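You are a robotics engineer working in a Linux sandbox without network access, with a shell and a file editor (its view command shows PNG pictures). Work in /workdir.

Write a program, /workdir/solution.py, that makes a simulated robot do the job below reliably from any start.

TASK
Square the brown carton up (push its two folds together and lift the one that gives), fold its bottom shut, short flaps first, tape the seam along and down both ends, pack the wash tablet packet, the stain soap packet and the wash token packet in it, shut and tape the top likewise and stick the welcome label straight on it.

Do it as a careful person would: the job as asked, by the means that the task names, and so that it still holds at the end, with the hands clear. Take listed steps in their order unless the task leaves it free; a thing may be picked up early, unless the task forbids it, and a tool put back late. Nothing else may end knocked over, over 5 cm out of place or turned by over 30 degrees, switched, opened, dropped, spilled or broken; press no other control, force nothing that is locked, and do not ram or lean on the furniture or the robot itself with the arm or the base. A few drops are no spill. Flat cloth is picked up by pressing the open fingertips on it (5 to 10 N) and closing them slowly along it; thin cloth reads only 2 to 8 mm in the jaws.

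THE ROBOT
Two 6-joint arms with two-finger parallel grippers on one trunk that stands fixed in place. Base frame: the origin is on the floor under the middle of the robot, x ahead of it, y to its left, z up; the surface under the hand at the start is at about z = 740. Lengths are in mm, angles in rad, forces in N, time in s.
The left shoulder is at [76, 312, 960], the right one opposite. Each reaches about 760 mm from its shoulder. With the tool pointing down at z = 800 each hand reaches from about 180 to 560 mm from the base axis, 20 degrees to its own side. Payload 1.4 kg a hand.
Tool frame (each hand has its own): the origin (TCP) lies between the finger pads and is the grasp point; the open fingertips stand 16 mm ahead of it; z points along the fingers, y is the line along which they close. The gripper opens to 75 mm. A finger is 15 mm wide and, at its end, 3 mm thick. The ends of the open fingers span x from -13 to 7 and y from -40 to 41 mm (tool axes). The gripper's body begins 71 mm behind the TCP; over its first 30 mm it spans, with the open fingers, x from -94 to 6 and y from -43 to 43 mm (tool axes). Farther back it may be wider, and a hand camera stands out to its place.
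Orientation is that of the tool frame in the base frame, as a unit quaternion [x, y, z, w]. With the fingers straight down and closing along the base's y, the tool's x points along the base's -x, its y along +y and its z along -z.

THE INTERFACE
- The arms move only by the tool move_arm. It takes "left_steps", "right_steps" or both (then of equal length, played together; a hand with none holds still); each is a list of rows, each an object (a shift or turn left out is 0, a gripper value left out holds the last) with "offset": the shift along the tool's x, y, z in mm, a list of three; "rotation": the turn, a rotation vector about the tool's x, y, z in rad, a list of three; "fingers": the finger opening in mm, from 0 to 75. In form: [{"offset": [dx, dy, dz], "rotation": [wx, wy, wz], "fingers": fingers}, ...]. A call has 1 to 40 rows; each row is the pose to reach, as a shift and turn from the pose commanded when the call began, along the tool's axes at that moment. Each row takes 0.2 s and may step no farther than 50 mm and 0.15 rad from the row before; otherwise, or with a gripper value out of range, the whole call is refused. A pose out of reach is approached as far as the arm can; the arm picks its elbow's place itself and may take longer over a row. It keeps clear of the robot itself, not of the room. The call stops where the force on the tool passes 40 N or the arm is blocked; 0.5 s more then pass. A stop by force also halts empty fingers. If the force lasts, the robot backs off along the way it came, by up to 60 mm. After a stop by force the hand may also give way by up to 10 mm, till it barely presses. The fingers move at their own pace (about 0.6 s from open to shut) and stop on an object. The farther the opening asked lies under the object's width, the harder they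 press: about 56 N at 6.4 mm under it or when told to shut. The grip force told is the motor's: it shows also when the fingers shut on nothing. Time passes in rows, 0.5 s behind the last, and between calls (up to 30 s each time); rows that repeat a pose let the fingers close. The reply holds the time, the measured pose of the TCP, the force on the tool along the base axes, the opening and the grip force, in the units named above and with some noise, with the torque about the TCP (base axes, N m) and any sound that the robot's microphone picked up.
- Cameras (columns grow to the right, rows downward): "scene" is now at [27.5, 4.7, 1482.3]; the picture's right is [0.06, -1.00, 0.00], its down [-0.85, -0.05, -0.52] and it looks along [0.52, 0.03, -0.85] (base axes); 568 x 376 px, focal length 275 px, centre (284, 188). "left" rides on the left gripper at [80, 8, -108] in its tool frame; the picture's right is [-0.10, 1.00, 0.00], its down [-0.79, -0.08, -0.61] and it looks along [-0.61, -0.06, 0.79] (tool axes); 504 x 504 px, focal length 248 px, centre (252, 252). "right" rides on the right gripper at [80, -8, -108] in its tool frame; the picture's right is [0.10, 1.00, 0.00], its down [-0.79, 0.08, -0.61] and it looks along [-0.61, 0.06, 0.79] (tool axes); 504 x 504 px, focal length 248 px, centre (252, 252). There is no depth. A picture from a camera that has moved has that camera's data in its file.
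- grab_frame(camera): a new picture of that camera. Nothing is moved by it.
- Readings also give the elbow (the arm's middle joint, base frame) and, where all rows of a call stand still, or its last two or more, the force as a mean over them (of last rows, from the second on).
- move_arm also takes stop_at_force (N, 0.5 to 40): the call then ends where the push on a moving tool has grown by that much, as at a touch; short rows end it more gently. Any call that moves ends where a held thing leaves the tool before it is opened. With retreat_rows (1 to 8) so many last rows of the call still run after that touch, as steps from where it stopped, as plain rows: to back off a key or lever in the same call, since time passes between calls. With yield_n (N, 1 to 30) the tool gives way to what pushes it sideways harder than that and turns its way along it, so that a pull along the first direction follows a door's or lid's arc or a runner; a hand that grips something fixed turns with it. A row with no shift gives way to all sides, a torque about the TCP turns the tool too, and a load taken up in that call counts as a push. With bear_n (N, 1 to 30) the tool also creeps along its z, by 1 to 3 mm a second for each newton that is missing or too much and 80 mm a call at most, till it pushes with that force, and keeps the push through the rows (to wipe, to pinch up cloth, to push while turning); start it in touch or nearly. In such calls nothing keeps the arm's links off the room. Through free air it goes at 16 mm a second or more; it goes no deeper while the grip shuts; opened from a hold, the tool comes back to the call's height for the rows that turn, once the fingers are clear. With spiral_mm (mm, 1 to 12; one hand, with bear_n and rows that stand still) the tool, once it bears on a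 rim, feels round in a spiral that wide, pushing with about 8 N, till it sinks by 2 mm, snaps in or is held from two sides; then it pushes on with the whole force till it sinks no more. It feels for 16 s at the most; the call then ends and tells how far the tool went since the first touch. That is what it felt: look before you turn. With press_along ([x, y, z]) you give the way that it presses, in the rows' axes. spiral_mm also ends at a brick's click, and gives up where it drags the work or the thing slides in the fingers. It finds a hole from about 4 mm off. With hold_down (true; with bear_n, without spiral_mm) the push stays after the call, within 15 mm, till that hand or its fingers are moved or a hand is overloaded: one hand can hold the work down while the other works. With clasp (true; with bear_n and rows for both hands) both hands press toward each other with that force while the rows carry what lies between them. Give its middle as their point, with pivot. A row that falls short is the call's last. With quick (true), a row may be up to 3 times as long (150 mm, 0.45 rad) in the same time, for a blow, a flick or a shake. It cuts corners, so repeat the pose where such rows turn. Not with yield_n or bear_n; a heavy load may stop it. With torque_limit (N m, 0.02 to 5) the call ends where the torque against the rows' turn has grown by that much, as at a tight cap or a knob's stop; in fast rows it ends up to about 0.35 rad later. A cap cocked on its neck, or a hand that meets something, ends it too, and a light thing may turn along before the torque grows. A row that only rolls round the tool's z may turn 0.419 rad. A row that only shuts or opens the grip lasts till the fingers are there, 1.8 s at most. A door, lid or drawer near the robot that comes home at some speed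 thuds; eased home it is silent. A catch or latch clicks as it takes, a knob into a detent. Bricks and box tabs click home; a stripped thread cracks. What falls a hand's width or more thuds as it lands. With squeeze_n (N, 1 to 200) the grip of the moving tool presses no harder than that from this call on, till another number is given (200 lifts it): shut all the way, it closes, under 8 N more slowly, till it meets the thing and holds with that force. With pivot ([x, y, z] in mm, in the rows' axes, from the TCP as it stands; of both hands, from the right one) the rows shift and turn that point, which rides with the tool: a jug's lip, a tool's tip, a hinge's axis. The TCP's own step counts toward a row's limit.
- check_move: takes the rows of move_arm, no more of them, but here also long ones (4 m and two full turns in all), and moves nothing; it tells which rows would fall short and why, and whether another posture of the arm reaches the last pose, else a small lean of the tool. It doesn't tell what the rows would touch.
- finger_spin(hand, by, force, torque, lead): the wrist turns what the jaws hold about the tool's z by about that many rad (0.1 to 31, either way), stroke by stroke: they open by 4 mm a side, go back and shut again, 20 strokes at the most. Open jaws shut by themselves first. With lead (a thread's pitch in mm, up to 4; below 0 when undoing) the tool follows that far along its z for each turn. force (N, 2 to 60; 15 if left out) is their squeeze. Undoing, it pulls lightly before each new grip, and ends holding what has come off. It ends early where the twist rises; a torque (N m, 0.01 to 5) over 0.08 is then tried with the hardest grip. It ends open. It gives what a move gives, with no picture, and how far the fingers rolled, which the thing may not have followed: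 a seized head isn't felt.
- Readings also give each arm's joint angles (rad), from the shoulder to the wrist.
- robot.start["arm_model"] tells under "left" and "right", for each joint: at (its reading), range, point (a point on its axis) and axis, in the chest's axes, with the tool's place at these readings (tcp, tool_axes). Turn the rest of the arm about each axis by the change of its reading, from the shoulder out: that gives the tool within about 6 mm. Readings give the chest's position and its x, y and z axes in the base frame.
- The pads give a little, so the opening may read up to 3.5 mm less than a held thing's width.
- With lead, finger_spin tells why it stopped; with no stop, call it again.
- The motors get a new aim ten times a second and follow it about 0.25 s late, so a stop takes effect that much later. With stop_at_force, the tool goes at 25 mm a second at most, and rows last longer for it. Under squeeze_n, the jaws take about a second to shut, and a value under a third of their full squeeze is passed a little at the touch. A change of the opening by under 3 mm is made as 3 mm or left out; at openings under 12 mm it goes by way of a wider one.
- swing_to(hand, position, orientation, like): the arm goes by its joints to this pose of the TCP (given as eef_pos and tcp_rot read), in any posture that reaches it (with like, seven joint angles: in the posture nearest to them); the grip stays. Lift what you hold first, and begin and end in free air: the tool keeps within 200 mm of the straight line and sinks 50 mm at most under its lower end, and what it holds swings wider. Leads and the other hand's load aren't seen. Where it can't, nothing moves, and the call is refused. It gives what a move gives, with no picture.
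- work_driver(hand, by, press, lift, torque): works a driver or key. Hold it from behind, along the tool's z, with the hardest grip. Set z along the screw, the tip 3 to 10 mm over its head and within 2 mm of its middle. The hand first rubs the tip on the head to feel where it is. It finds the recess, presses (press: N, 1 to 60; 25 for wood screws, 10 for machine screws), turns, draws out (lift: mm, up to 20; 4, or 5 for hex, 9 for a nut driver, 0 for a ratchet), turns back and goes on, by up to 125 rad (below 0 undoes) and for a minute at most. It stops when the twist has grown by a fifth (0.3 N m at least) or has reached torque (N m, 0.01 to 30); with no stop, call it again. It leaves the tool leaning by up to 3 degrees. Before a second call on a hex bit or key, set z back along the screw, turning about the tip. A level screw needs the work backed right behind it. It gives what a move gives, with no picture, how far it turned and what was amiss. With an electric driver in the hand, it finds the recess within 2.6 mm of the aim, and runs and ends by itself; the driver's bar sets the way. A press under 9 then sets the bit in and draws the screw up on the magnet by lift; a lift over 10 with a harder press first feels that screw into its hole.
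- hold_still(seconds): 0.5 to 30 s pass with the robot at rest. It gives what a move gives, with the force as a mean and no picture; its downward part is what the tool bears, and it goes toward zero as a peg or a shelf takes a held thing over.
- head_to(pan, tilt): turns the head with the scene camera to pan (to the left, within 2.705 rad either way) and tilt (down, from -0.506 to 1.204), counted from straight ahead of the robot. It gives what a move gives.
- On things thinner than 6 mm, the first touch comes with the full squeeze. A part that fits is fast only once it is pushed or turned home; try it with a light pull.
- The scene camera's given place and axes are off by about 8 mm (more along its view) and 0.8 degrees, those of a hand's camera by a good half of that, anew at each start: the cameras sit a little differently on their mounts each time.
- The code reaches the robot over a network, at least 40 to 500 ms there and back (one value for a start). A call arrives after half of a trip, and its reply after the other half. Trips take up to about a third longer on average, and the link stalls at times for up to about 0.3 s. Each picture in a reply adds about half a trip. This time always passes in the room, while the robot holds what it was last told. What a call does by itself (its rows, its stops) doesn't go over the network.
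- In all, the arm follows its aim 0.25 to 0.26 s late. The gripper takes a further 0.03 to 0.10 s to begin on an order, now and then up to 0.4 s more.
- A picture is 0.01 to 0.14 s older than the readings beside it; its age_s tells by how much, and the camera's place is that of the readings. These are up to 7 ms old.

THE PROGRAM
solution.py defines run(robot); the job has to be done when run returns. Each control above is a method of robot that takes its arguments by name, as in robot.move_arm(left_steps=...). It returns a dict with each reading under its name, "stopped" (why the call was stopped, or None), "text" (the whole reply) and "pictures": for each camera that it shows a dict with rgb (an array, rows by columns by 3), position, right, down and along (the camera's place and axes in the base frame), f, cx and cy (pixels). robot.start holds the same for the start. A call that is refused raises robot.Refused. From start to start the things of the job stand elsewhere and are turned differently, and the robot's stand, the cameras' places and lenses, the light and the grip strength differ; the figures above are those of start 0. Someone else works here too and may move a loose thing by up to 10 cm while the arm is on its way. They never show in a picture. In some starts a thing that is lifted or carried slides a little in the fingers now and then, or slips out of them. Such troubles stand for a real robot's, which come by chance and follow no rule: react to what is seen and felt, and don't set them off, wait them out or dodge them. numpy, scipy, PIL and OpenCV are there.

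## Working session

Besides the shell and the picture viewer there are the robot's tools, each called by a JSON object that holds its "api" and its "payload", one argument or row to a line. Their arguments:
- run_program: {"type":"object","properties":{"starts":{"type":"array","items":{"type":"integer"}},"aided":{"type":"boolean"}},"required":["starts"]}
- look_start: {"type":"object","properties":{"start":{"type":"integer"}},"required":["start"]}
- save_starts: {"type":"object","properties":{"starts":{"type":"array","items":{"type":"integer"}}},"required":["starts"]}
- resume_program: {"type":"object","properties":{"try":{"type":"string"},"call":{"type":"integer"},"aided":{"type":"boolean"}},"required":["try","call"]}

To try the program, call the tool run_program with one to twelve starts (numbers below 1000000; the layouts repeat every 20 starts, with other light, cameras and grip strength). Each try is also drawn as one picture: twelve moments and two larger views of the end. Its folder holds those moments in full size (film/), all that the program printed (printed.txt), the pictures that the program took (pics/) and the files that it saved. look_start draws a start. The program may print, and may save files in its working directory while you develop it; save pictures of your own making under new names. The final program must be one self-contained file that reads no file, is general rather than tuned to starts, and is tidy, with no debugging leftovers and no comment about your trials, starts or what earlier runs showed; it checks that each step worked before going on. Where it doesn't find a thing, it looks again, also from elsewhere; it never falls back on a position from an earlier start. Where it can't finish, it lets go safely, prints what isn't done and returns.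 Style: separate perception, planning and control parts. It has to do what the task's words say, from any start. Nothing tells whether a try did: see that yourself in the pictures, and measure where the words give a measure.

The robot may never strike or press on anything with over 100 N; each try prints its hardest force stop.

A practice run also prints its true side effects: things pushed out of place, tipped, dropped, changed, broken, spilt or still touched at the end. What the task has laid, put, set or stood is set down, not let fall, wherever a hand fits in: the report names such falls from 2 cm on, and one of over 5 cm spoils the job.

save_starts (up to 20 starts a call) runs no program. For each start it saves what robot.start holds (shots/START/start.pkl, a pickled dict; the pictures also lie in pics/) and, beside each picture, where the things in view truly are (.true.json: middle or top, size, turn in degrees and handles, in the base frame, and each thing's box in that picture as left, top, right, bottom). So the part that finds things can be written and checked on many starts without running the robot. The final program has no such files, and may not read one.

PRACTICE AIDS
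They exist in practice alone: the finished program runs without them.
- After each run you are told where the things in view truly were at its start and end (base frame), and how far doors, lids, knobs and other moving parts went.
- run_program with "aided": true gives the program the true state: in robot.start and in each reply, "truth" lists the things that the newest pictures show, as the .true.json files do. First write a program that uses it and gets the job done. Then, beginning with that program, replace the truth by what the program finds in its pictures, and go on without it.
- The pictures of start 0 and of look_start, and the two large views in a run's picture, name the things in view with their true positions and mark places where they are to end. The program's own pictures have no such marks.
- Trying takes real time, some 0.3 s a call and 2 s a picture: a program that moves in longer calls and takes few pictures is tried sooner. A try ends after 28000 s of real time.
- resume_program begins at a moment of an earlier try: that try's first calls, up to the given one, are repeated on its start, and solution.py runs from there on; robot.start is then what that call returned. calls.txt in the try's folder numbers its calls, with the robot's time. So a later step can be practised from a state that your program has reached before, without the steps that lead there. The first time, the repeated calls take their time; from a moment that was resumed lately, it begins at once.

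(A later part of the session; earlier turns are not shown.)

```bash
cd /workdir; cat src/h_planning.py src/j_stations.py
```

```text
# ======================================================================================================================
# Planning
# ======================================================================================================================


HOPELESS = -1.8        # moves are marked from 1 (easy) down; at this mark one is not tried


class Scene:
    """Where the table and the things are, as last seen."""

    def __init__(self):
        self.table, self.poses = None, {}
        self.unseen = [Block(shift(600, 0, 780), (800, 1400, 80)), Block(shift(800, 100, 870), (460, 700, 280))] + self.sides(-480, 460)

    @staticmethod
    def sides(right, left):
        """Nothing is known of the room beside the table, so the arms keep out of it."""
        return [Block(shift(0, y, 1000), (700, 200, 2000), "room") for y in (right - 190, left + 190)]

    def blocks(self, without=()):
        """All that the arms must keep off, but for some things or the table."""
        things = [b for thing, pose in self.poses.items() if thing not in without for b in thing.blocks(pose)]
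        return things + self.unseen + [b.grown(8) for b in ROBOT_BLOCKS] + ([] if "table" in without else [TABLE_BLOCK])

    def outlines(self, without=()):
        return [b for thing, pose in self.poses.items() if thing not in without for b in thing.outline(pose)]


def clearance(balls, blocks, other=None):
    """Least distance from each set of balls to the blocks and to the other balls."""
    least = np.full(balls.shape[:-2], 200.0)
    low, high = balls[..., :3].reshape(-1, 3).min(0) - 100, balls[..., :3].reshape(-1, 3).max(0) + 100
    for block in blocks:
        corners = block.corners()
        if (corners.max(0) > low).all() and (corners.min(0) < high).all():
            least = np.minimum(least, (block.distance(balls[..., :3]) - balls[..., 3]).min(-1))
    if other is not None:
        least = np.minimum(least, ball_gap(balls, other))
    return least


def ball_gap(a, b, enough=90.0):
    """Least distance from each set of balls in a to the balls b, as far as it is less than enough."""
    gaps = np.full(a.shape[:-1], enough + a[..., 3].max())
    for radius in np.unique(b[:, 3]):
        centres = KDTree(b[b[:, 3] == radius, :3], balanced_tree=False)
        gaps = np.minimum(gaps, centres.query(a[..., :3], distance_upper_bound=gaps.max() + radius)[0] - radius)
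    return (gaps - a[..., 3]).min(-1)


def orientations(axis, cone, step=10 * DEG, rolls=24):
    """Tool orientations whose z lies within a cone round an axis, and the angle of each from that axis."""
    base = frame(np.zeros(3), axis, EX if abs(unit(axis)[0]) < 0.9 else EY)
    found, tilts = [], []
    for tilt in np.arange(0, cone + 1e-6, step):
        for way in np.linspace(0, 2 * np.pi, max(1, int(2 * np.pi * np.sin(tilt) / step)), endpoint=False):
            found.append(base @ turn((np.cos(way), np.sin(way), 0), tilt) @ turn(EZ, np.arange(rolls) * 2 * np.pi / rolls))
            tilts += [tilt] * rolls
    return np.concatenate(found), np.array(tilts)


class Move:
    """The paths (ways x poses, in the frame of the work) by which a hand can do its part in a step, each with a cost."""

    def __init__(self, arm, paths, cost=0.0, opening=0.0, load=NOTHING, room=15.0, meanwhile=None, push=0.0):
        self.arm, self.paths, self.room = arm, np.reshape(paths, (-1,) + np.shape(paths)[-3:]), room
        self.push = push                # the force with which the hand presses down at the path's end
        self.meanwhile = meanwhile      # a move of the other hand, with one way, that this one has to leave room for
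        self.cost = np.broadcast_to(cost, np.shape(paths)[:-3]).ravel()
        self.hand, self.bare = arm.hand_balls(opening, load), arm.hand_balls(opening, NOTHING)
        self.stout = np.r_[self.bare[:, 3] > 0, np.zeros(len(load), bool)]      # all but fingers and load

    def within(self, T):
        """The same move, for a frame in which its own frame is T."""
        move = copy.copy(self)
        move.paths, move.meanwhile = T @ self.paths, self.meanwhile and self.meanwhile.within(T)
        return move

    def balls(self, path):
        return self.arm.balls(self.arm.joints(path), self.hand).reshape(-1, 4)

    def claimed(self, work):
        """The balls of its first way, with the margin that the robot keeps between its own arms."""
        q = self.arm.joints(work @ self.paths[0])
        return np.concatenate([self.arm.balls(q, self.hand), self.arm.balls(q, self.bare) + [0, 0, 0, 42]], 1).reshape(-1, 4)

    def clear_of(self, blocks, least=3.0):
        """Drop the ways on which the hand, but for its fingertips, meets blocks that go with the work."""
        body = self.hand[(self.hand[:, 2] < -10) & (self.hand[:, 2] > -200)]
        keep = clearance(carry_balls(self.paths, body), blocks).min(1) > least
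        self.paths, self.cost = self.paths[keep], self.cost[keep]
        return self

    def ease(self, work):
        """Postures for a place of the work (or for many), and a mark up to 1 for each way by its reach and cost."""
        q = self.arm.joints(work[..., None, None, :, :] @ self.paths)
        margin = np.where(np.abs(np.diff(q, axis=-2)).max((-1, -2), initial=0) > 1.6, -1, joint_margin(q).min(-1))
        return q, np.minimum(margin / 0.3, 1) - self.cost - 3 * (margin < 0.02)

    def best(self, work, blocks, other=None, beat=-np.inf):
        """Mark and number of the best way, with clearance taken into account; ways that can't beat a mark are skipped."""
        q, bound = self.ease(work)
        other = self.meanwhile.claimed(work) if self.meanwhile else other
        order, found = np.argsort(-bound), (-np.inf, 0)
        for i in range(0, len(order), 8):
            batch = order[i:i + 8]
            if max(found[0], beat) >= bound[batch[0]]:
                break
            found = max(found, *zip(bound[batch] + self.crowded(q[batch], blocks, other), batch))
        return found

    def crowded(self, q, blocks, other=None):
        """What some ways, given by their postures, lose for want of room. The robot also checks the posture that it is told."""
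        if self.push:
            q = np.concatenate([q, q[:, -1:] + self.arm.strain(q[:, -1:], -self.push * EZ, place(TIP))], 1)
        balls = self.arm.balls(q, self.hand)
        stout = np.r_[self.stout, np.ones(balls.shape[-2] - len(self.stout), bool)]
        gap = np.minimum(clearance(balls, blocks, other), (balls[..., 2] - balls[..., 3])[..., stout].min(-1) - TABLE + 4).min(1)
        return crowding(gap, self.room)

    def also_at(self, work, blocks):
        """Charge each way with how hard it is at another place of the work."""
        q, marks = self.ease(work)
        self.cost = (1 - marks - self.crowded(q, blocks)) / 2
        self.cost[self.cost > 1] = np.inf
        return self

    def path(self, work, blocks, other=None):
        mark, way = self.best(work, blocks, other, HOPELESS)
        if mark <= HOPELESS:
            raise Trouble("the %s hand has no posture for the step" % self.arm.name)
        return work @ self.paths[way]


def crowding(gap, room):
    """What a mark loses by too small a clearance."""
    return -1.5 * np.clip(1 - gap / room, 0, 3) ** 2 - 2 * (gap < 0)


def best_station(stations, cost, moves, blocks, getting_there=None):
    """Of many places for the work, the one where the hardest of some moves is easiest. Returns its mark and number.

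    The likeliest places are also marked by `getting_there`.
    """
    bound = -np.asarray(cost, float) + 1
    for move in moves:
        hopeful = np.flatnonzero(bound > HOPELESS)
        for some in np.array_split(hopeful, 1 + len(hopeful) * move.paths[..., 0, 0].size // 100000) if len(hopeful) else []:
            bound[some] = np.minimum(bound[some], move.ease(stations[some])[1].max(-1) - cost[some])
    found, tried = (HOPELESS, 0), 0
    for i in np.argsort(-bound):
        mark = bound[i]
        for move in moves:
            if mark > found[0] + 0.01:
                mark = min(mark, move.best(stations[i], blocks, None, found[0] + cost[i])[0] - cost[i])
        if getting_there and mark > found[0] + 0.01:
            mark, tried = min(mark, getting_there(stations[i]) - cost[i]), tried + 1
        found = (mark, i) if mark > found[0] + 0.01 else found
        if tried > (40 if found[0] <= HOPELESS else 12):
            break
    return found


def route(arm, start, goal, hand, blocks, other, room=22.0):
    """Postures from start to goal between which straight joint moves keep clear."""
    ends = arm.balls(np.array([start, goal]), hand)
    end_gaps = clearance(ends, blocks, other)
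    least_bend = min(FOREARM_BEND + 0.55, start[2], goal[2]) - 0.01

    def free(a, b):
        q = np.linspace(a, b, int(np.abs(b - a).max() / 0.035) + 2)
        balls = arm.balls(q, hand)
        away = np.linalg.norm(balls[:, None, :, :3] - ends[..., :3], axis=-1).max(-1)
        need = np.minimum(room, (np.minimum(end_gaps, room) - 3 + 0.12 * away).min(1))
        return (clearance(balls, blocks, other) >= need).all() and (q[:, 2] > least_bend).all()

    def shortened(way):
        kept, i = [way[0]], 0
        while i < len(way) - 1:
            i = next(j for j in range(len(way) - 1, i, -1) if j == i + 1 or free(way[i], way[j]))
            kept.append(way[i])
        return kept

    def escapes(q):
        T = arm.pose(q)
        tries = [shift(0, 0, up) @ T @ shift(0, 0, -back) for up, back in
                 ((60, 0), (0, 50), (60, 50), (130, 0), (130, 70), (220, 60), (0, 120))]
        return [e for e in arm.joints(np.array(tries)) if joint_margin(e) > 0.02 and free(q, e)]

    if free(start, goal):
        return [start, goal]
    trees = [[[q]] + [[q, e] for e in escapes(q)] for q in (start, goal)]
    for a, b in sorted(itertools.product(*trees), key=lambda ab: np.abs(np.diff(ab[0] + ab[1][::-1], axis=0)).sum()):
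        if free(a[-1], b[-1]):
            return shortened(a + b[::-1])
    rng = np.random.default_rng(0)
    for n in range(500):
        grow, meet = trees[n % 2], trees[1 - n % 2]
        aim = np.clip(start + (goal - start) * rng.random() + rng.normal(size=6) * (0.25 + n / 800) - [0, 0.15, 0.1, 0, 0, 0],
                      JOINT_LOW + 0.1, JOINT_HIGH - 0.1)
        near = min(grow, key=lambda way: np.linalg.norm(way[-1] - aim))
        aim = near[-1] + (aim - near[-1]) * min(1, 0.6 / np.linalg.norm(aim - near[-1]))
        if free(near[-1], aim):
            grow.append(near + [aim])
            far = min(meet, key=lambda way: np.linalg.norm(way[-1] - aim))
            if free(aim, far[-1]):
                way = grow[-1] + far[::-1]
                return shortened(way[::-1] if n % 2 else way)
    raise Trouble("the %s arm finds no free way" % arm.name)


def slide_route(thing, start, goal, blocks, table, room=12.0):
    """Poses along which a thing slides over the table from start to goal, bent round what is in the way."""
    half = np.linspace(0, 1, 7)
    bends = np.array([shift(dx, dy, 0) @ blend(start, goal, u) for u in (0.5, 0, 1)
                      for dx in (0, -40, 40, -90, 90) for dy in (0, -40, 40, -100, 100, -180, 180)])
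    routes = np.array([np.r_[blend(start, bend, half), blend(bend, goal, half[1:])] for bend in bends])
    gaps = clearance(carry_balls(routes, thing.balls()), blocks)
    lack = np.maximum(np.minimum(room, gaps[:, [0, -1]].min(1, keepdims=True)) - gaps, 0).max(1)
    lack += np.maximum(min(40, inside(table, place(start))) - inside(table, place(routes)), 0).max(1)
    steps, turns = gap_between(routes[:, :-1], routes[:, 1:])
    return routes[np.argmin(np.hypot(steps, 100 * turns).sum(1) + 40 * lack + np.linspace(0, 1, len(routes)))]


def rest_pose(arm):
    """Where a hand waits: beside the work and out of the scene camera's way."""
    return arm.pose(np.array([-0.35, -0.15, 1.55, 1.0, np.pi / 2, -0.1]) - arm.zero)


def watch_pose(arm):
    """Where a hand's camera sees the work from the side."""
    return arm.pose(np.array([-0.46, -0.22, 1.95, 1.3, 0.74, -1.1]) - arm.zero)


def view_axis(arm):
    """The middle of that part of a hand's picture which the fingers leave free, as a frame in the tool frame."""
    return arm.camera @ turn(EX, 22 * DEG)


def survey_postures(arm, scene, count=10):
    """Postures that differ as much as they can while the hand's camera looks at the table's middle."""
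    q = np.random.default_rng(1).uniform([-0.3, -0.6, 0.9, -1.0, 0.6, -1.8], [1.3, 1.0, 2.4, 1.35, 2.55, 1.8], (6000, 6))
    eyes = arm.pose(q) @ view_axis(arm)
    sight = np.array([500, 50 * arm.side, TABLE]) - place(eyes)
    far = np.linalg.norm(sight, axis=1)
    q = q[(np.sum(sight * eyes[:, :3, 2], 1) > 0.93 * far) & (far > 230) & (far < 480) & (-sight[:, 2] > 0.45 * far)]
    q = q[clearance(arm.balls(q), scene.blocks(), arm.other.balls()) > 65]
    picked = [q[np.linalg.norm(q - q.mean(0), axis=1).argmin()]]
    while len(picked) < count:
        picked.append(q[np.linalg.norm(q[:, None] - picked, axis=-1).min(1).argmax()])
    return sorted(picked, key=lambda posture: -posture[5] * arm.side)


class Stations:
    """The places on the table where the steps are best done, chosen by reach and by the room between the other things."""

    def __init__(self, scene, arms, carton):
        self.table, self.arms = scene.table, arms
        self.fixed = scene.blocks(PACKETS + [carton, "table"])
        self.taken = []                 # balls of the carton and the hands in the planned steps
        self.lengthwise, self.crosswise = {}, {}
        for stance in ("on flaps", "on bottom"):
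            box = Carton(stance, 90)
            moves = closing_moves(arms)
            self.lengthwise[stance] = self.choose(box, np.arange(-45, -4, 5), [m.within(box.middle()) for m in moves], flat_pose(390, 30, 0, -0.3))
            moves = crosswise_moves(arms, stance)
            self.crosswise[stance] = self.choose(box, [-90, -80, -100], [m.within(box.middle()) for m in moves],
                                                 moved_to(inv(ACROSS), place(self.lengthwise[stance])))
        beside = moved_to(inv(ACROSS), place(self.crosswise["on flaps"]) - (SHORT / 2) * EY)
        tube, shut = Carton("lying", 76), Carton("on flaps", 90, 90)
        tipping = tipped(tube, shift(-55, 0, 0), shift(-55, 0, 0))
        self.flat = self.choose(carton, [-90, -80, -100, -70, -110], squaring_moves(arms) + [tipping_move(arms[0], tube, tipping)],
                                beside, overhang=35)
        self.taken += [carry_balls(self.flat @ pose, tube.balls()) for pose in tipping]
        moves, swept = clasp_moves(arms, shut, HERE, HERE, np.pi)
        self.flipping = self.choose(shut, [0, -10, 10], moves, moved_to(HERE, place(self.lengthwise["on flaps"])))
        self.taken.append(carry_balls(self.flipping, swept))
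        route = slide_route(carton, scene.poses[carton], self.flat, self.fixed, self.table)
        taken = np.concatenate(self.taken + [carry_balls(route, carton.balls()).reshape(-1, 4)])
        taken = taken[taken[:, 2] - taken[:, 3] < TABLE + 90]
        self.taken = taken[np.unique(taken // 8, axis=0, return_index=True)[1]]

    def choose(self, thing, yaws, moves, near, overhang=8):
        mark, spot = carton_spot(thing, yaws, moves, near, self.table, self.fixed, overhang=overhang)
        if mark <= HOPELESS:
            raise Trouble("there is no place on the table for one of the steps")
        self.taken += [carry_balls(spot, bounds(thing).balls(40))] + [move.balls(move.path(spot, self.fixed)) for move in moves]
        return spot


def bounds(thing):
    centres = thing.balls()[:, :3]
    return Block(shift((centres.min(0) + centres.max(0)) / 2), np.ptp(centres, axis=0))


def carton_spot(carton, yaws, moves, near, table, blocks, taken=None, overhang=8):
    """Mark and pose of the best place for doing some moves on the carton, not far from another place."""
    x, y, yaw = (column[:, 0] for column in grid(np.arange(290, 500, 12), np.arange(-120, 200, 15), yaws))
    spots, hull = flat_pose(x, y, carton.level, yaw * DEG), bounds(carton)
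    spots = spots[inside(table, carry(spots, hull.corners())).min(1) > -overhang]
    cost = (-crowding(clearance(carry_balls(spots, hull.balls(40)), blocks, taken), 30) + np.abs(wrap(yaw_of(spots) - yaw_of(near), np.pi)) / 3
            + np.linalg.norm((place(spots) - place(near))[:, :2], axis=1) / 800)
    mark, best = best_station(spots, cost, moves, blocks)
    return mark, spots[best]


def label_spot(arms, box, roll, blocks):
    """Mark and pose of that place for the label, on a carton with its middle at a pose, where both hands have the most room."""
    laying, pinning = laying_move(arms[1], roll), pinning_move(arms[0])

    def mark(spot):
        ease, way = laying.best(spot, blocks, None, HOPELESS)
        return ease if ease <= HOPELESS else min(ease, pinning.best(spot, blocks, letting_go(arms[1], spot @ laying.paths[way]), HOPELESS)[0])

    marks = [mark(spot) for spot in box @ LABEL_SPOTS]
    return max(marks), box @ LABEL_SPOTS[np.argmax(marks)]


def labelling_spot(arms, carton, scene):
    """Where the shut carton is to stand for its label, clear of the hand at the feeder, and the roll of that hand."""
    arm, label, blocks, plans = arms[1], scene.poses[LABEL], scene.blocks([carton, "table"]), [(HOPELESS, 0, None)]
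    for roll in ROLLS:
        peeling, laying = peeling_move(arm, roll), laying_move(arm, roll)
        mark, way = peeling.best(label, scene.blocks([LABEL, carton, "table"]), None, HOPELESS)
        anywhere = Move(arm, carton.middle() @ LABEL_SPOTS[:, None, None] @ laying.paths, laying.cost, 12, room=laying.room)
        for yaw in (15, 30, 45, 60, -75, -90, -105):
            ease, spot = carton_spot(carton, [yaw], [anywhere], scene.poses[carton], scene.table, blocks, peeling.balls(label @ peeling.paths[way]))
            if min(mark, ease) > max(plans, key=lambda plan: plan[0])[0]:
                room = min(label_spot(arms, box, roll, blocks)[0] for box in spot @ turn(EZ, np.array([-0.1, 0.1])) @ carton.middle())
                plans.append((min(mark, ease) + min(room + 0.2, 0), roll, spot))
    _, roll, spot = max(plans, key=lambda plan: plan[0])
    if spot is None:
        raise Trouble("there is no place for labelling the carton")
    return spot, roll


def regrip_spot(arm, scene, taken, getting_there):
    """Where to lay the gun, turned round, so that the hand can take it in the grip for taping."""
    now = scene.poses[GUN]
    x, y, yaw = (column[:, 0] for column in grid(np.arange(220, 520, 25), np.arange(-600, -200, 25), np.arange(-165, 166, 15)))
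    spots = flat_pose(x, y, GUN.level, yaw_of(now) + yaw * DEG)
    spots = spots[(inside(scene.table, carry(spots, GUN.hull()[:, :3])).min(1) > 15) & (wielding_move(arm).ease(spots)[1][:, 0] > 0)]
    others = scene.blocks([GUN, "table"] + [thing for thing in scene.poses if isinstance(thing, Carton)])
    midway = blend(now, spots[:, None], [0.25, 0.5, 0.75])
    gaps = np.minimum(clearance(carry_balls(spots, GUN.hull()), others, taken), 10 + clearance(carry_balls(midway, GUN.hull()), others).min(1))
    distance, angle = gap_between(now, spots)
    moves = [wielding_move(arm), carrying_move(arm, GUN, HERE[None]).also_at(now, others)]
    mark, best = best_station(spots, -crowding(gaps, 35) + distance / 700 + angle / 8, moves, others, getting_there)
    if mark <= HOPELESS:
        raise Trouble("there is no place to turn the tape gun round")
    return spots[best]


def parking_spot(arm, packet, scene, stations, getting_there):
    """The nearest place where a packet is out of the way and easy to take from above; None if it cannot be carried to any."""
    now = scene.poses[packet]
    x, y, yaw = (column[:, 0] for column in grid(np.arange(200, 560, 20), np.arange(140, 600, 20), np.arange(-75, 91, 15)))
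    spots = flat_pose(x, y, packet.level, yaw_of(now) + yaw * DEG)
    spots = np.r_[now[None], spots[inside(scene.table, place(spots)) > 65]]
    hull, others = Block(np.eye(4), packet.size).balls(50), scene.blocks([packet, "table"])
    gaps = clearance(carry_balls(spots, hull), others, stations.taken)
    distance, angle = gap_between(now, spots)
    cost = -crowding(gaps, 35) + 0.45 * (distance > 0) + distance / 700 + angle / 5
    moves = [picking_move(arm, packet), carrying_move(arm, packet, HERE[None]).also_at(now, others)]
    carton = bounds(Carton("on bottom", 90)).grown(15).carried(stations.crosswise["on bottom"])
    mark, best = best_station(spots, cost, moves, others + [carton], getting_there)
    return spots[best] if mark > HOPELESS else None


def dragging_route(arm, packet, scene):
    """The straight way along which a packet that cannot be gripped is best drawn to where it can."""
    now, others = scene.poses[packet], scene.blocks([packet, "table"])
    dx, dy = (column[:, 0] for column in grid(np.arange(-150, 61, 15), np.arange(-150, 151, 15)))
    spots = (shift(dx, dy, 0) @ now)[np.hypot(dx, dy) > 30]
    spots = spots[inside(scene.table, place(spots)) > 50]
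    routes = np.array([blend(now, spot, np.linspace(0, 1, 7)) for spot in spots])
    gaps = clearance(carry_balls(routes[:, 2:], Block(np.eye(4), packet.size).balls(30)), others).min(1)
    tipping = np.abs(unit(place(spots) - place(now)) @ now[:3, 1]) * packet.size[2] / packet.size[1]
    cost = gap_between(now, spots)[0] / 300 + np.maximum(tipping - 0.6, 0) - crowding(gaps, 12)
    mark, best = best_station(spots, cost, [carrying_move(arm, packet, HERE[None])], others)
    if mark <= HOPELESS:
        raise Trouble("the %s cannot be got at" % packet.name)
    return routes[best]
```

```bash
cd /workdir; cat src/m_control.py src/r_job.py src/w_run.py src/v_label.py
```

```text
# ======================================================================================================================
# Control
# ======================================================================================================================


def in_rows(paths, step, spin):
    """Cut paths of equal length into rows no longer than a step and a spin."""
    gaps = [gap_between(path[:-1], path[1:]) for path in paths.values()]
    time = np.r_[0, np.cumsum(np.max([np.maximum(d / step, a / spin) for d, a in gaps], 0) + 1e-6)]
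    long = np.flatnonzero(np.diff(time) > 1)
    corners = np.unique(np.r_[0, long, long + 1, len(time) - 1])
    ticks = np.concatenate([np.linspace(time[a], time[b], int(np.ceil(time[b] - time[a])) + 1)[1:]
                            for a, b in zip(corners, corners[1:])])
    at = np.interp(ticks, time, np.arange(len(time)))
    leg = np.minimum(at.astype(int), len(time) - 2)
    return {arm: blend(path[leg], path[leg + 1], at - leg) for arm, path in paths.items()}


class Control:
    """Moves the two arms and takes pictures. Poses are true ones; the robot is told them in its own terms."""

    def __init__(self, robot, scene):
        self.robot, self.scene = robot, scene
        self.left, self.right = self.arms = Arm("left"), Arm("right")
        self.left.other, self.right.other = self.right, self.left
        self.nominal = {arm: Arm(arm.name) for arm in self.arms}    # the arms as the robot believes them to be
        self.scene_camera = None                                    # its true pose, once that is known
        self.unsure = set(self.arms)                                # arms whose command is known only roughly
        self.halted, self.sounds = None, []
        self.note(robot.start)
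        self.told = {arm: self.read_joints(arm) for arm in self.arms}       # the postures last commanded
        for arm, nominal in self.nominal.items():
            arm.camera = nominal.camera = inv(nominal.pose(self.told[arm])) @ told_pose(robot.start["pictures"][arm.name])

    def note(self, reply):
        self.reply = reply
        self.sounds += [str(value) for key, value in reply.items() if "heard" in key or "sound" in key]
        for arm in self.arms:
            arm.q, arm.width = self.read_joints(arm), reply[arm.name + "_width"]

    def read_joints(self, arm):
        T = shift(self.reply[arm.name + "_eef_pos"])
        T[:3, :3] = Rotation.from_quat(self.reply[arm.name + "_tcp_rot"]).as_matrix()
        return self.nominal[arm].joints(T)

    def meant(self, arm):
        """The posture that the last command should give in free air."""
        return self.told[arm] - arm.sag(self.told[arm])

    def aim(self, arm):
        return arm.pose(self.meant(arm))

    def view(self, arm=None):
        """A new picture of a hand's camera, or of the scene camera."""
        name = arm.name if arm else "scene"
        picture = self.robot.grab_frame(camera=name)["pictures"][name]
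        pose = told_pose(picture) if self.scene_camera is None else self.scene_camera
        if arm:
            arm.q = self.nominal[arm].joints(told_pose(picture) @ inv(self.nominal[arm].camera))
            pose = arm.pose() @ arm.camera
        return View(picture, pose, np.concatenate([a.hiding() for a in self.arms]))

    def play(self, rows, fingers=None, **options):
        """Send rows of poses ({arm: poses}, of equal length). Returns how many were done before any halt.

        `fingers` gives for an arm an opening, or a first and a last one.
        """
        postures = {arm: arm.joints(poses) for arm, poses in rows.items()}
        postures = {arm: within_limits(q + arm.sag(q)) for arm, q in postures.items()}
        count = len(next(iter(rows.values())))
        for first in range(0, count, 40):
            steps = {}
            for arm, q in postures.items():
                relative = inv(self.nominal[arm].pose(self.told[arm])) @ self.nominal[arm].pose(q[first:first + 40])
                steps[arm.name + "_steps"] = [dict(offset=p.tolist(), rotation=w.tolist())
                                              for p, w in zip(place(relative), rotvec(relative))]
                if fingers and arm in fingers:
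                    ramp = np.linspace(*np.broadcast_to(fingers[arm], 2), count + 1)[1 + first:]
                    for row, opening in zip(steps[arm.name + "_steps"], ramp):
                        row["fingers"] = float(min(opening, OPEN))
            strain = {arm: self.told[arm] - arm.q for arm in rows}
            try:
                self.note(self.robot.move_arm(**steps, **options))
            except self.robot.Refused as refusal:
                raise Trouble("a move was refused: %s" % refusal) from None
            self.halted = self.reply["stopped"] or next(("%s: %s" % item for item in self.reply.items() if "out of reach" in item[0]), None)
            if self.reply["stopped"]:
                self.told.update({arm: arm.q for arm in rows})
            elif self.halted:
                self.told.update({arm: arm.q + strain[arm] for arm in rows})
                self.unsure |= set(rows)
            if self.halted:
                return first + int(re.findall(r"row (\d+)", self.halted + " row 1")[0]) - 1
            self.told.update({arm: q[first:first + 40][-1] for arm, q in postures.items()})
        return count

    def follow(self, paths, step=20.0, spin=0.1, fingers=None, **options):
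        """Go straight from pose to pose ({arm: pose or poses}), the hands in step with each other."""
        for _ in range(8):
            rows = in_rows({arm: np.r_[self.aim(arm)[None], np.reshape(path, (-1, 4, 4))] for arm, path in paths.items()}, step, spin)
            done = self.play(rows, fingers, **options)
            if not self.halted or "stop_at_force" in options:
                return
            if "left the tool" not in self.halted or any(arm.holding for arm in paths):
                break
            paths = {arm: poses[done:] for arm, poses in rows.items()}      # empty fingers that brush card can seem to lose it
            fingers = fingers and {arm: np.ravel(opening)[-1] for arm, opening in fingers.items()}
        raise Trouble("a move ended early: " + self.halted)

    def grip(self, arms, opening, **options):
        self.play({arm: self.aim(arm)[None] for arm in arms}, dict.fromkeys(arms, opening), **options)

    def lift(self, arms, by=50.0):
        """Stop pressing and go straight up."""
        self.follow({arm: shift(0, 0, np.array([6, by])) @ arm.pose() for arm in arms}, 12)

    def ease_off(self, arm, fingers=None):
        """Stop pressing and draw a hand back a little, as far as that can be done."""
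        back = shift(0, 0, 20) @ arm.pose() @ shift(0, 0, -25)
        self.play(in_rows({arm: np.array([self.aim(arm), arm.pose()])}, 10, 0.1), fingers)
        self.play(in_rows({arm: np.array([self.aim(arm), back])}, 10, 0.1))

    def restate(self, arm):
        """Tell a hand in free air its pose outright, if a call that fell short has left its command in doubt."""
        if arm in self.unsure:
            q = within_limits(self.told[arm], 0.05)
            self.told[arm], T = q, self.nominal[arm].pose(q)
            with contextlib.suppress(self.robot.Refused):
                self.note(self.robot.swing_to(hand=arm.name, position=place(T).tolist(), like=np.insert(q, 2, 0).tolist(),
                                              orientation=Rotation.from_matrix(T[:3, :3]).as_quat().tolist()))
                self.unsure.discard(arm)

    def travel(self, arm, goal, opening=None, without=(), step=40.0):
        """Bring a hand to a pose through free air, round whatever is in the way."""
        q = arm.joints(goal)
        if joint_margin(q) < -0.02:
            raise Trouble("a place is out of the %s hand's reach" % arm.name)
        hand = arm.hand_balls() if opening is None else np.r_[arm.hand_balls(max(opening, arm.width)), finger_balls(min(opening, arm.width))]
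        for room in (22, 35, 50):
            self.restate(arm)
            way = route(arm, arm.q, q, hand, self.scene.blocks(without), arm.other.hiding(), room)
            postures = [np.linspace(a, b, int(np.abs(b - a).max() / 0.05) + 2)[1:] for a, b in zip(way, way[1:])]
            try:
                return self.follow({arm: arm.pose(np.concatenate(postures))}, step, 0.13 * step / 40, None if opening is None else {arm: opening})
            except Trouble:
                if room == 50 or "out of reach" not in (self.halted or ""):
                    raise

    def corrected(self, arm, goal, gain=1.0):
        """The command that should bring a hand to a pose under the load that it bears now."""
        return arm.pose(within_limits(self.meant(arm) + gain * (arm.joints(goal) - arm.q)))

    def settle(self, goals, within=1.5):
        """Take up the sag and friction of the joints, so that the hands reach the given poses."""
        for _ in range(3):
            if all(np.linalg.norm(place(T @ TIP) - arm.tip()) < within for arm, T in goals.items()):
                break
            self.follow({arm: self.corrected(arm, T) for arm, T in goals.items()})


class Contact:
    """Leads a tool point from pose to pose while it bears on something, and learns what the stiffness model misses."""

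    def __init__(self, arm, point=place(TIP)):
        self.arm, self.point = arm, point
        self.trim, self.goal, self.normal = np.zeros(6), None, None

    def at(self):
        return carry(self.arm.pose(), self.point)

    def command(self, goal, force=np.zeros(3)):
        arm, q = self.arm, self.arm.joints(goal)
        self.goal, self.normal = goal, unit(force + 1e-9) * np.any(force)
        return arm.pose(q + arm.strain(q, force, self.point) + self.trim)

    def learn(self, gain=0.6):
        """Trim the next commands by what the last one has missed, except in the direction of the force."""
        along = self.normal * ((self.at() - carry(self.goal, self.point)) @ self.normal)
        self.trim = np.clip(self.trim + gain * (self.arm.joints(shift(along) @ self.goal) - self.arm.q), -0.12, 0.12)


# ======================================================================================================================
# The job
# ======================================================================================================================


class Worker:
    """What all steps share: the scene, the arms, the eyes, and ways of getting hands to a thing."""

    def __init__(self, robot):
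        self.scene, self.carton = Scene(), Carton()
        self.control = Control(robot, self.scene)
        self.eyes = Eyes(self.control, self.carton)
        self.left, self.right = self.arms = self.control.arms
        self.stations = None
        self.taken_from = {}        # for each thing, the poses from which it has been picked up

    def around(self, *things):
        """The blocks to keep off while working on some things."""
        return self.scene.blocks(things + ("table",))

    def ways(self, moves, work, *things):
        return {move.arm: move.path(work, self.around(*things)) for move in moves}

    def mark(self, moves, work, *things):
        return min(move.best(work, self.around(*things), None, HOPELESS)[0] for move in moves)

    def low_route(self, thing, goal):
        """The way of a small thing to a goal: just over the table or, if packets are in the way, just over them."""
        scene, start = self.scene, self.scene.poses[thing]
        low = (thing, self.carton) if self.carton.flat() else (thing,)
        way = shift(0, 0, 14) @ slide_route(thing, start, goal, self.around(*low), scene.table, 20)
        if clearance(carry_balls(way[1:-1], thing.balls()), self.around(*low)).min() < 5:
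            way = shift(0, 0, 48) @ slide_route(thing, start, goal, self.around(*low, *PACKETS), scene.table, 20)
        return np.r_[start[None], way, goal[None]]

    def go_to_start(self, paths, opening):
        """Bring hands to where their paths begin; a hand that is in the way goes to rest first."""
        control = self.control
        for arm, path in paths.items():
            needed = arm.balls(arm.joints(path if arm.other not in paths else path[:1])).reshape(-1, 4)
            if ball_gap(needed, arm.other.balls()) < 40:
                control.travel(arm.other, rest_pose(arm.other))
            control.travel(arm, path[0], opening)

    def take(self, arm, thing, pose):
        """Close a hand on a packet or the gun at a tool pose."""
        control = self.control
        control.follow({arm: pose}, 10)
        control.settle({arm: pose})
        control.grip([arm], 0, squeeze_n=thing.squeeze)
        if not -7 < arm.width - thing.width < 5:
            control.grip([arm], OPEN)
            control.lift([arm], 60)
            self.eyes.locate(thing)
            raise Trouble("the %s was missed" % thing.name)
        self.taken_from.setdefault(thing, []).append(self.scene.poses.pop(thing))
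        meant, reached = inv(self.taken_from[thing][-1]) @ np.array([pose, arm.pose()])
        arm.holding, arm.grip = thing, moved_to(meant, [reached[0, 3], meant[1, 3], reached[2, 3]])     # the jaws centre it

    def set_down(self, arm, goal, opening):
        """Lower what a hand holds from just above a pose until it stands, and let go."""
        control, thing, pose = self.control, arm.holding, goal @ arm.grip
        control.settle({arm: shift(0, 0, 12) @ pose}, 3)
        control.follow({arm: shift(0, 0, -12) @ control.aim(arm)}, 5)
        if arm.emptied():
            raise Trouble("the %s has slipped out of the hand" % thing.name)
        arm.holding, self.scene.poses[thing] = None, goal
        control.follow({arm: arm.pressing(pose, -EZ)}, 5)
        control.grip([arm], opening)

    def put_back(self, arm):
        """Lay what a hand holds down where it was picked up."""
        control, thing = self.control, arm.holding
        spot = self.taken_from[thing][-1]
        control.travel(arm, shift(0, 0, 70) @ spot @ arm.grip, step=25)
        control.follow({arm: shift(0, 0, 12) @ spot @ arm.grip}, 10)
        self.set_down(arm, spot, thing.opening)
        control.lift([arm], 70)
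        self.eyes.confirm(thing, [arm])

    def carrying_mark(self, arm, thing, spot):
        """How easy it is for a hand to take a packet or the gun to a spot."""
        if gap_between(spot, self.scene.poses[thing])[0] == 0:
            return 1.0
        return self.mark([carrying_move(arm, thing, self.low_route(thing, spot))], HERE, thing)

    def carry_low(self, arm, thing, spot):
        """Take a packet or the gun to a spot, hardly lifting it."""
        def plan(pose):
            return self.ways([carrying_move(arm, thing, self.low_route(thing, spot))], HERE, thing)

        path = self.approach(thing, plan, thing.opening)[arm]
        self.take(arm, thing, path[1])
        self.control.follow({arm: np.r_[path[2:-2], [shift(0, 0, 14) @ spot @ arm.grip]]}, 15)
        self.set_down(arm, spot, thing.opening)
        self.control.lift([arm], 60)

    def approach(self, thing, plan, opening=0.0):
        """Go to the start of the paths that plan(pose of the thing) gives, and see that the thing is still there."""
        for _ in range(4):
            pose = self.scene.poses[thing]
            paths = plan(pose)
            self.go_to_start(paths, opening)
            if not self.eyes.glance(thing, paths):
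                self.eyes.locate(thing)
            elif np.less(gap_between(pose, self.scene.poses[thing]), (10, 0.09)).all():
                return {arm: self.scene.poses[thing] @ inv(pose) @ path for arm, path in paths.items()}
        raise Trouble("the %s does not stay where it is seen" % thing.name)


def part(paths, which):
    return {arm: path[which] for arm, path in paths.items()}


def dragging(arm, path, load):
    """Commands that press the fingertips down along a path and overcome the friction of what they drag."""
    ahead = unit(np.gradient(place(path @ TIP), axis=0) + 1e-6)
    return np.r_[arm.pressing(path[:1], -load * EZ), arm.pressing(path, load * (0.5 * ahead - EZ))]


class Job(PacketWork, TapeWork, LabelWork):
    """The steps in their order. Each checks its result and can be begun again after trouble."""

    def steps(self):
        packing = [("pack the " + packet.name, functools.partial(self.pack, packet)) for packet in PACKETS]
        return [("find the things", self.eyes.survey), ("make room", self.make_room),
                ("square the carton up", self.square_up), ("stand the carton up", self.stand_up),
                ("fold the bottom shut", self.fold_shut), ("tape the bottom", self.tape_seam),
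                ("turn the carton over", self.turn_over), *packing,
                ("fold the top shut", self.fold_shut), ("tape the top", self.tape_seam),
                ("put the tape gun back", self.return_gun), ("stick the label on", self.stick_label)]

    def make_room(self):
        self.stations = Stations(self.scene, self.arms, self.carton)
        self.clear_packets()

    def attempt(self, name, step):
        """Do a step, beginning it again after trouble. Returns whether it is done."""
        for again in range(4):
            try:
                if again:
                    self.recover()
                if self.stations and set(self.eyes.review()) & set(PACKETS):
                    self.clear_packets()
                step()
                return True
            except Exception as trouble:
                print("Trouble (%s): %s." % (name, trouble))
        return False

    def let_go(self):
        """Get the hands off the work and put down what they hold, but for the peeled label. Returns what they have lost."""
        control, lost = self.control, []
        for arm in self.arms:
            if arm.emptied():
                lost.append(arm.holding)
                arm.holding = None
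            if clearance(arm.balls(), self.scene.blocks()) < 15:
                control.ease_off(arm, None if arm.holding else {arm: max(arm.width, 20)})
        for arm in self.arms:
            if arm.holding not in (None, PEELED):
                with contextlib.suppress(Trouble):
                    control.travel(arm.other, rest_pose(arm.other))
                self.put_back(arm)
        return lost

    def recover(self):
        """Free the hands and look for the things again."""
        for thing in self.let_go():
            try:
                self.eyes.locate(thing)
            except Trouble:
                if thing is GUN:        # a packet may have fallen into the carton
                    raise
        if self.stations:
            pose = self.eyes.locate(self.carton)
            if self.carton.shape[[2, 4]].min() > 45 * DEG and not seam_taped(self.eyes.views, pose @ self.carton.middle()):
                for arm in self.arms:
                    self.gauge_long_flap(arm)

    def withdraw(self):
        """Leave the hands empty and clear of everything."""
        for action in (self.let_go, functools.partial(self.eyes.stand_back, rest_pose, OPEN)):
            try:
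                action()
            except Exception as trouble:
                print("Trouble (clear the hands): %s." % trouble)


def run(robot):
    job = Job(robot)
    steps = job.steps()
    while steps and job.attempt(*steps[0]):
        del steps[0]
    job.withdraw()
    print("Not done: %s." % ", ".join(name for name, _ in steps) if steps else "Done.")


class LabelWork(CartonWork):
    """Putting the label on the shut carton."""
    roll = None             # of the right hand about its fingers, from the feeder to the carton
    label_place = None      # on the carton, once the label has been laid there

    def stick_label(self):
        if self.label_place is None:
            if not self.right.holding:
                spot, self.roll = labelling_spot(self.arms, self.carton, self.scene)
                for _ in range(5):
                    pose = self.scene.poses[self.carton]
                    if not np.less(gap_between(pose, nearest_like(spot, pose)), (20, 0.1)).all():
                        self.shift_shut(spot)
                self.peel_label(self.roll)
            self.lay_label(self.roll)
        self.smooth_label()

    def label_spot(self, pose, roll):
        return label_spot(self.arms, pose @ self.carton.middle(), roll, self.around(self.carton))[1]

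    def peel_label(self, roll):
        """Pinch the label's end, led by the hand's own camera, and draw it off the feeder."""
        control, arm = self.control, self.right
        path = self.approach(LABEL, lambda pose: self.ways([peeling_move(arm, roll)], pose, LABEL), 34)[arm]
        label = self.scene.poses[LABEL]
        path = inv(label) @ path
        for pose in path[:2]:
            control.follow({arm: label @ pose}, 8)
            seen = sighted(control.view(arm), LABEL, label)
            label = label if seen is None else seen
            control.settle({arm: label @ pose}, 1.2)
        control.follow({arm: [control.aim(arm)] * 5}, fingers={arm: (34, 6)}, squeeze_n=200)
        control.grip([arm], 0)
        control.follow({arm: label @ path[2:]}, 8)
        far_end = carry(label, [(x, y, 0) for x in np.linspace(-30, 30, 7) for y in np.linspace(20, 50, 4)])
        if colour_share([control.view(arm)], far_end, ["white"]) > 0.5:
            raise Trouble("the label has stayed on its feeder")
        arm.holding, arm.grip = PEELED, label_pinch(BITE - LABEL.size[1] / 2, 0, -DROOP, roll)

    def lay_label(self, roll):
        """Lay the label on the carton, and pin it there with the left hand while the right one lets go."""
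        carton, control, (left, right) = self.carton, self.control, self.arms
        path = self.approach(carton, lambda pose: self.ways([laying_move(right, roll)], self.label_spot(pose, roll), carton), None)[right]
        spot = self.label_spot(self.scene.poses[carton], roll)
        pin = pinning_move(left).path(spot, self.around(carton), letting_go(right, path))
        control.settle({right: path[0]})
        right.holding, self.label_place = None, inv(self.scene.poses[carton]) @ spot
        control.follow({right: control.corrected(right, path[1])}, 6)
        control.follow({right: path[2:6]}, 5)
        control.travel(left, pin[0], 0)
        control.follow({left: dabs(left, pin[1:-1], 7)[:-1]}, 14)
        control.follow({right: shift(0, 0, 5) @ path[5]}, 3, fingers={right: (0, 12)})
        control.follow({right: path[6]}, 5)
        control.lift([left], 45)

    def find_label(self):
        """The label's pose on the carton."""
        carton, scene = self.carton, self.scene
        self.eyes.locate(carton)
        spot = scene.poses[carton] @ self.label_place
        found = find(self.eyes.views, PEELED, scene.table, scene.outlines([carton]), spot)
        if found is None or gap_between(found[0], spot)[0] > 60:
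            raise Trouble("the label is not on the carton")
        return found[0]

    def smooth_label(self):
        """Press the whole label down, from its middle outward, and see that it lies straight."""
        arm, control = self.left, self.control
        spots = [(x, y, 0) for x in (0, -26, 26) for y in np.linspace(49, -49, 7)]
        path = dabbing_move(arm, spots).path(self.find_label(), self.around(self.carton), arm.other.balls())
        control.travel(arm, path[0], 0)
        control.follow({arm: np.r_[dabs(arm, path[1:-1], 7), path[-1:]]}, 14)
        askew = wrap(yaw_of(self.find_label()) - yaw_of(self.scene.poses[self.carton]), np.pi / 2)
        if abs(askew) > 8 * DEG:
            print("The label lies %.0f degrees askew." % abs(askew / DEG))


def dabs(arm, poses, force):
    """Commands that press the fingertips down at one pose after the other."""
    above, pressed = shift(0, 0, 12) @ poses, arm.pressing(poses, -force * EZ)
    return np.stack([above, above, pressed, pressed, pressed, above], 1).reshape(-1, 4, 4)
```

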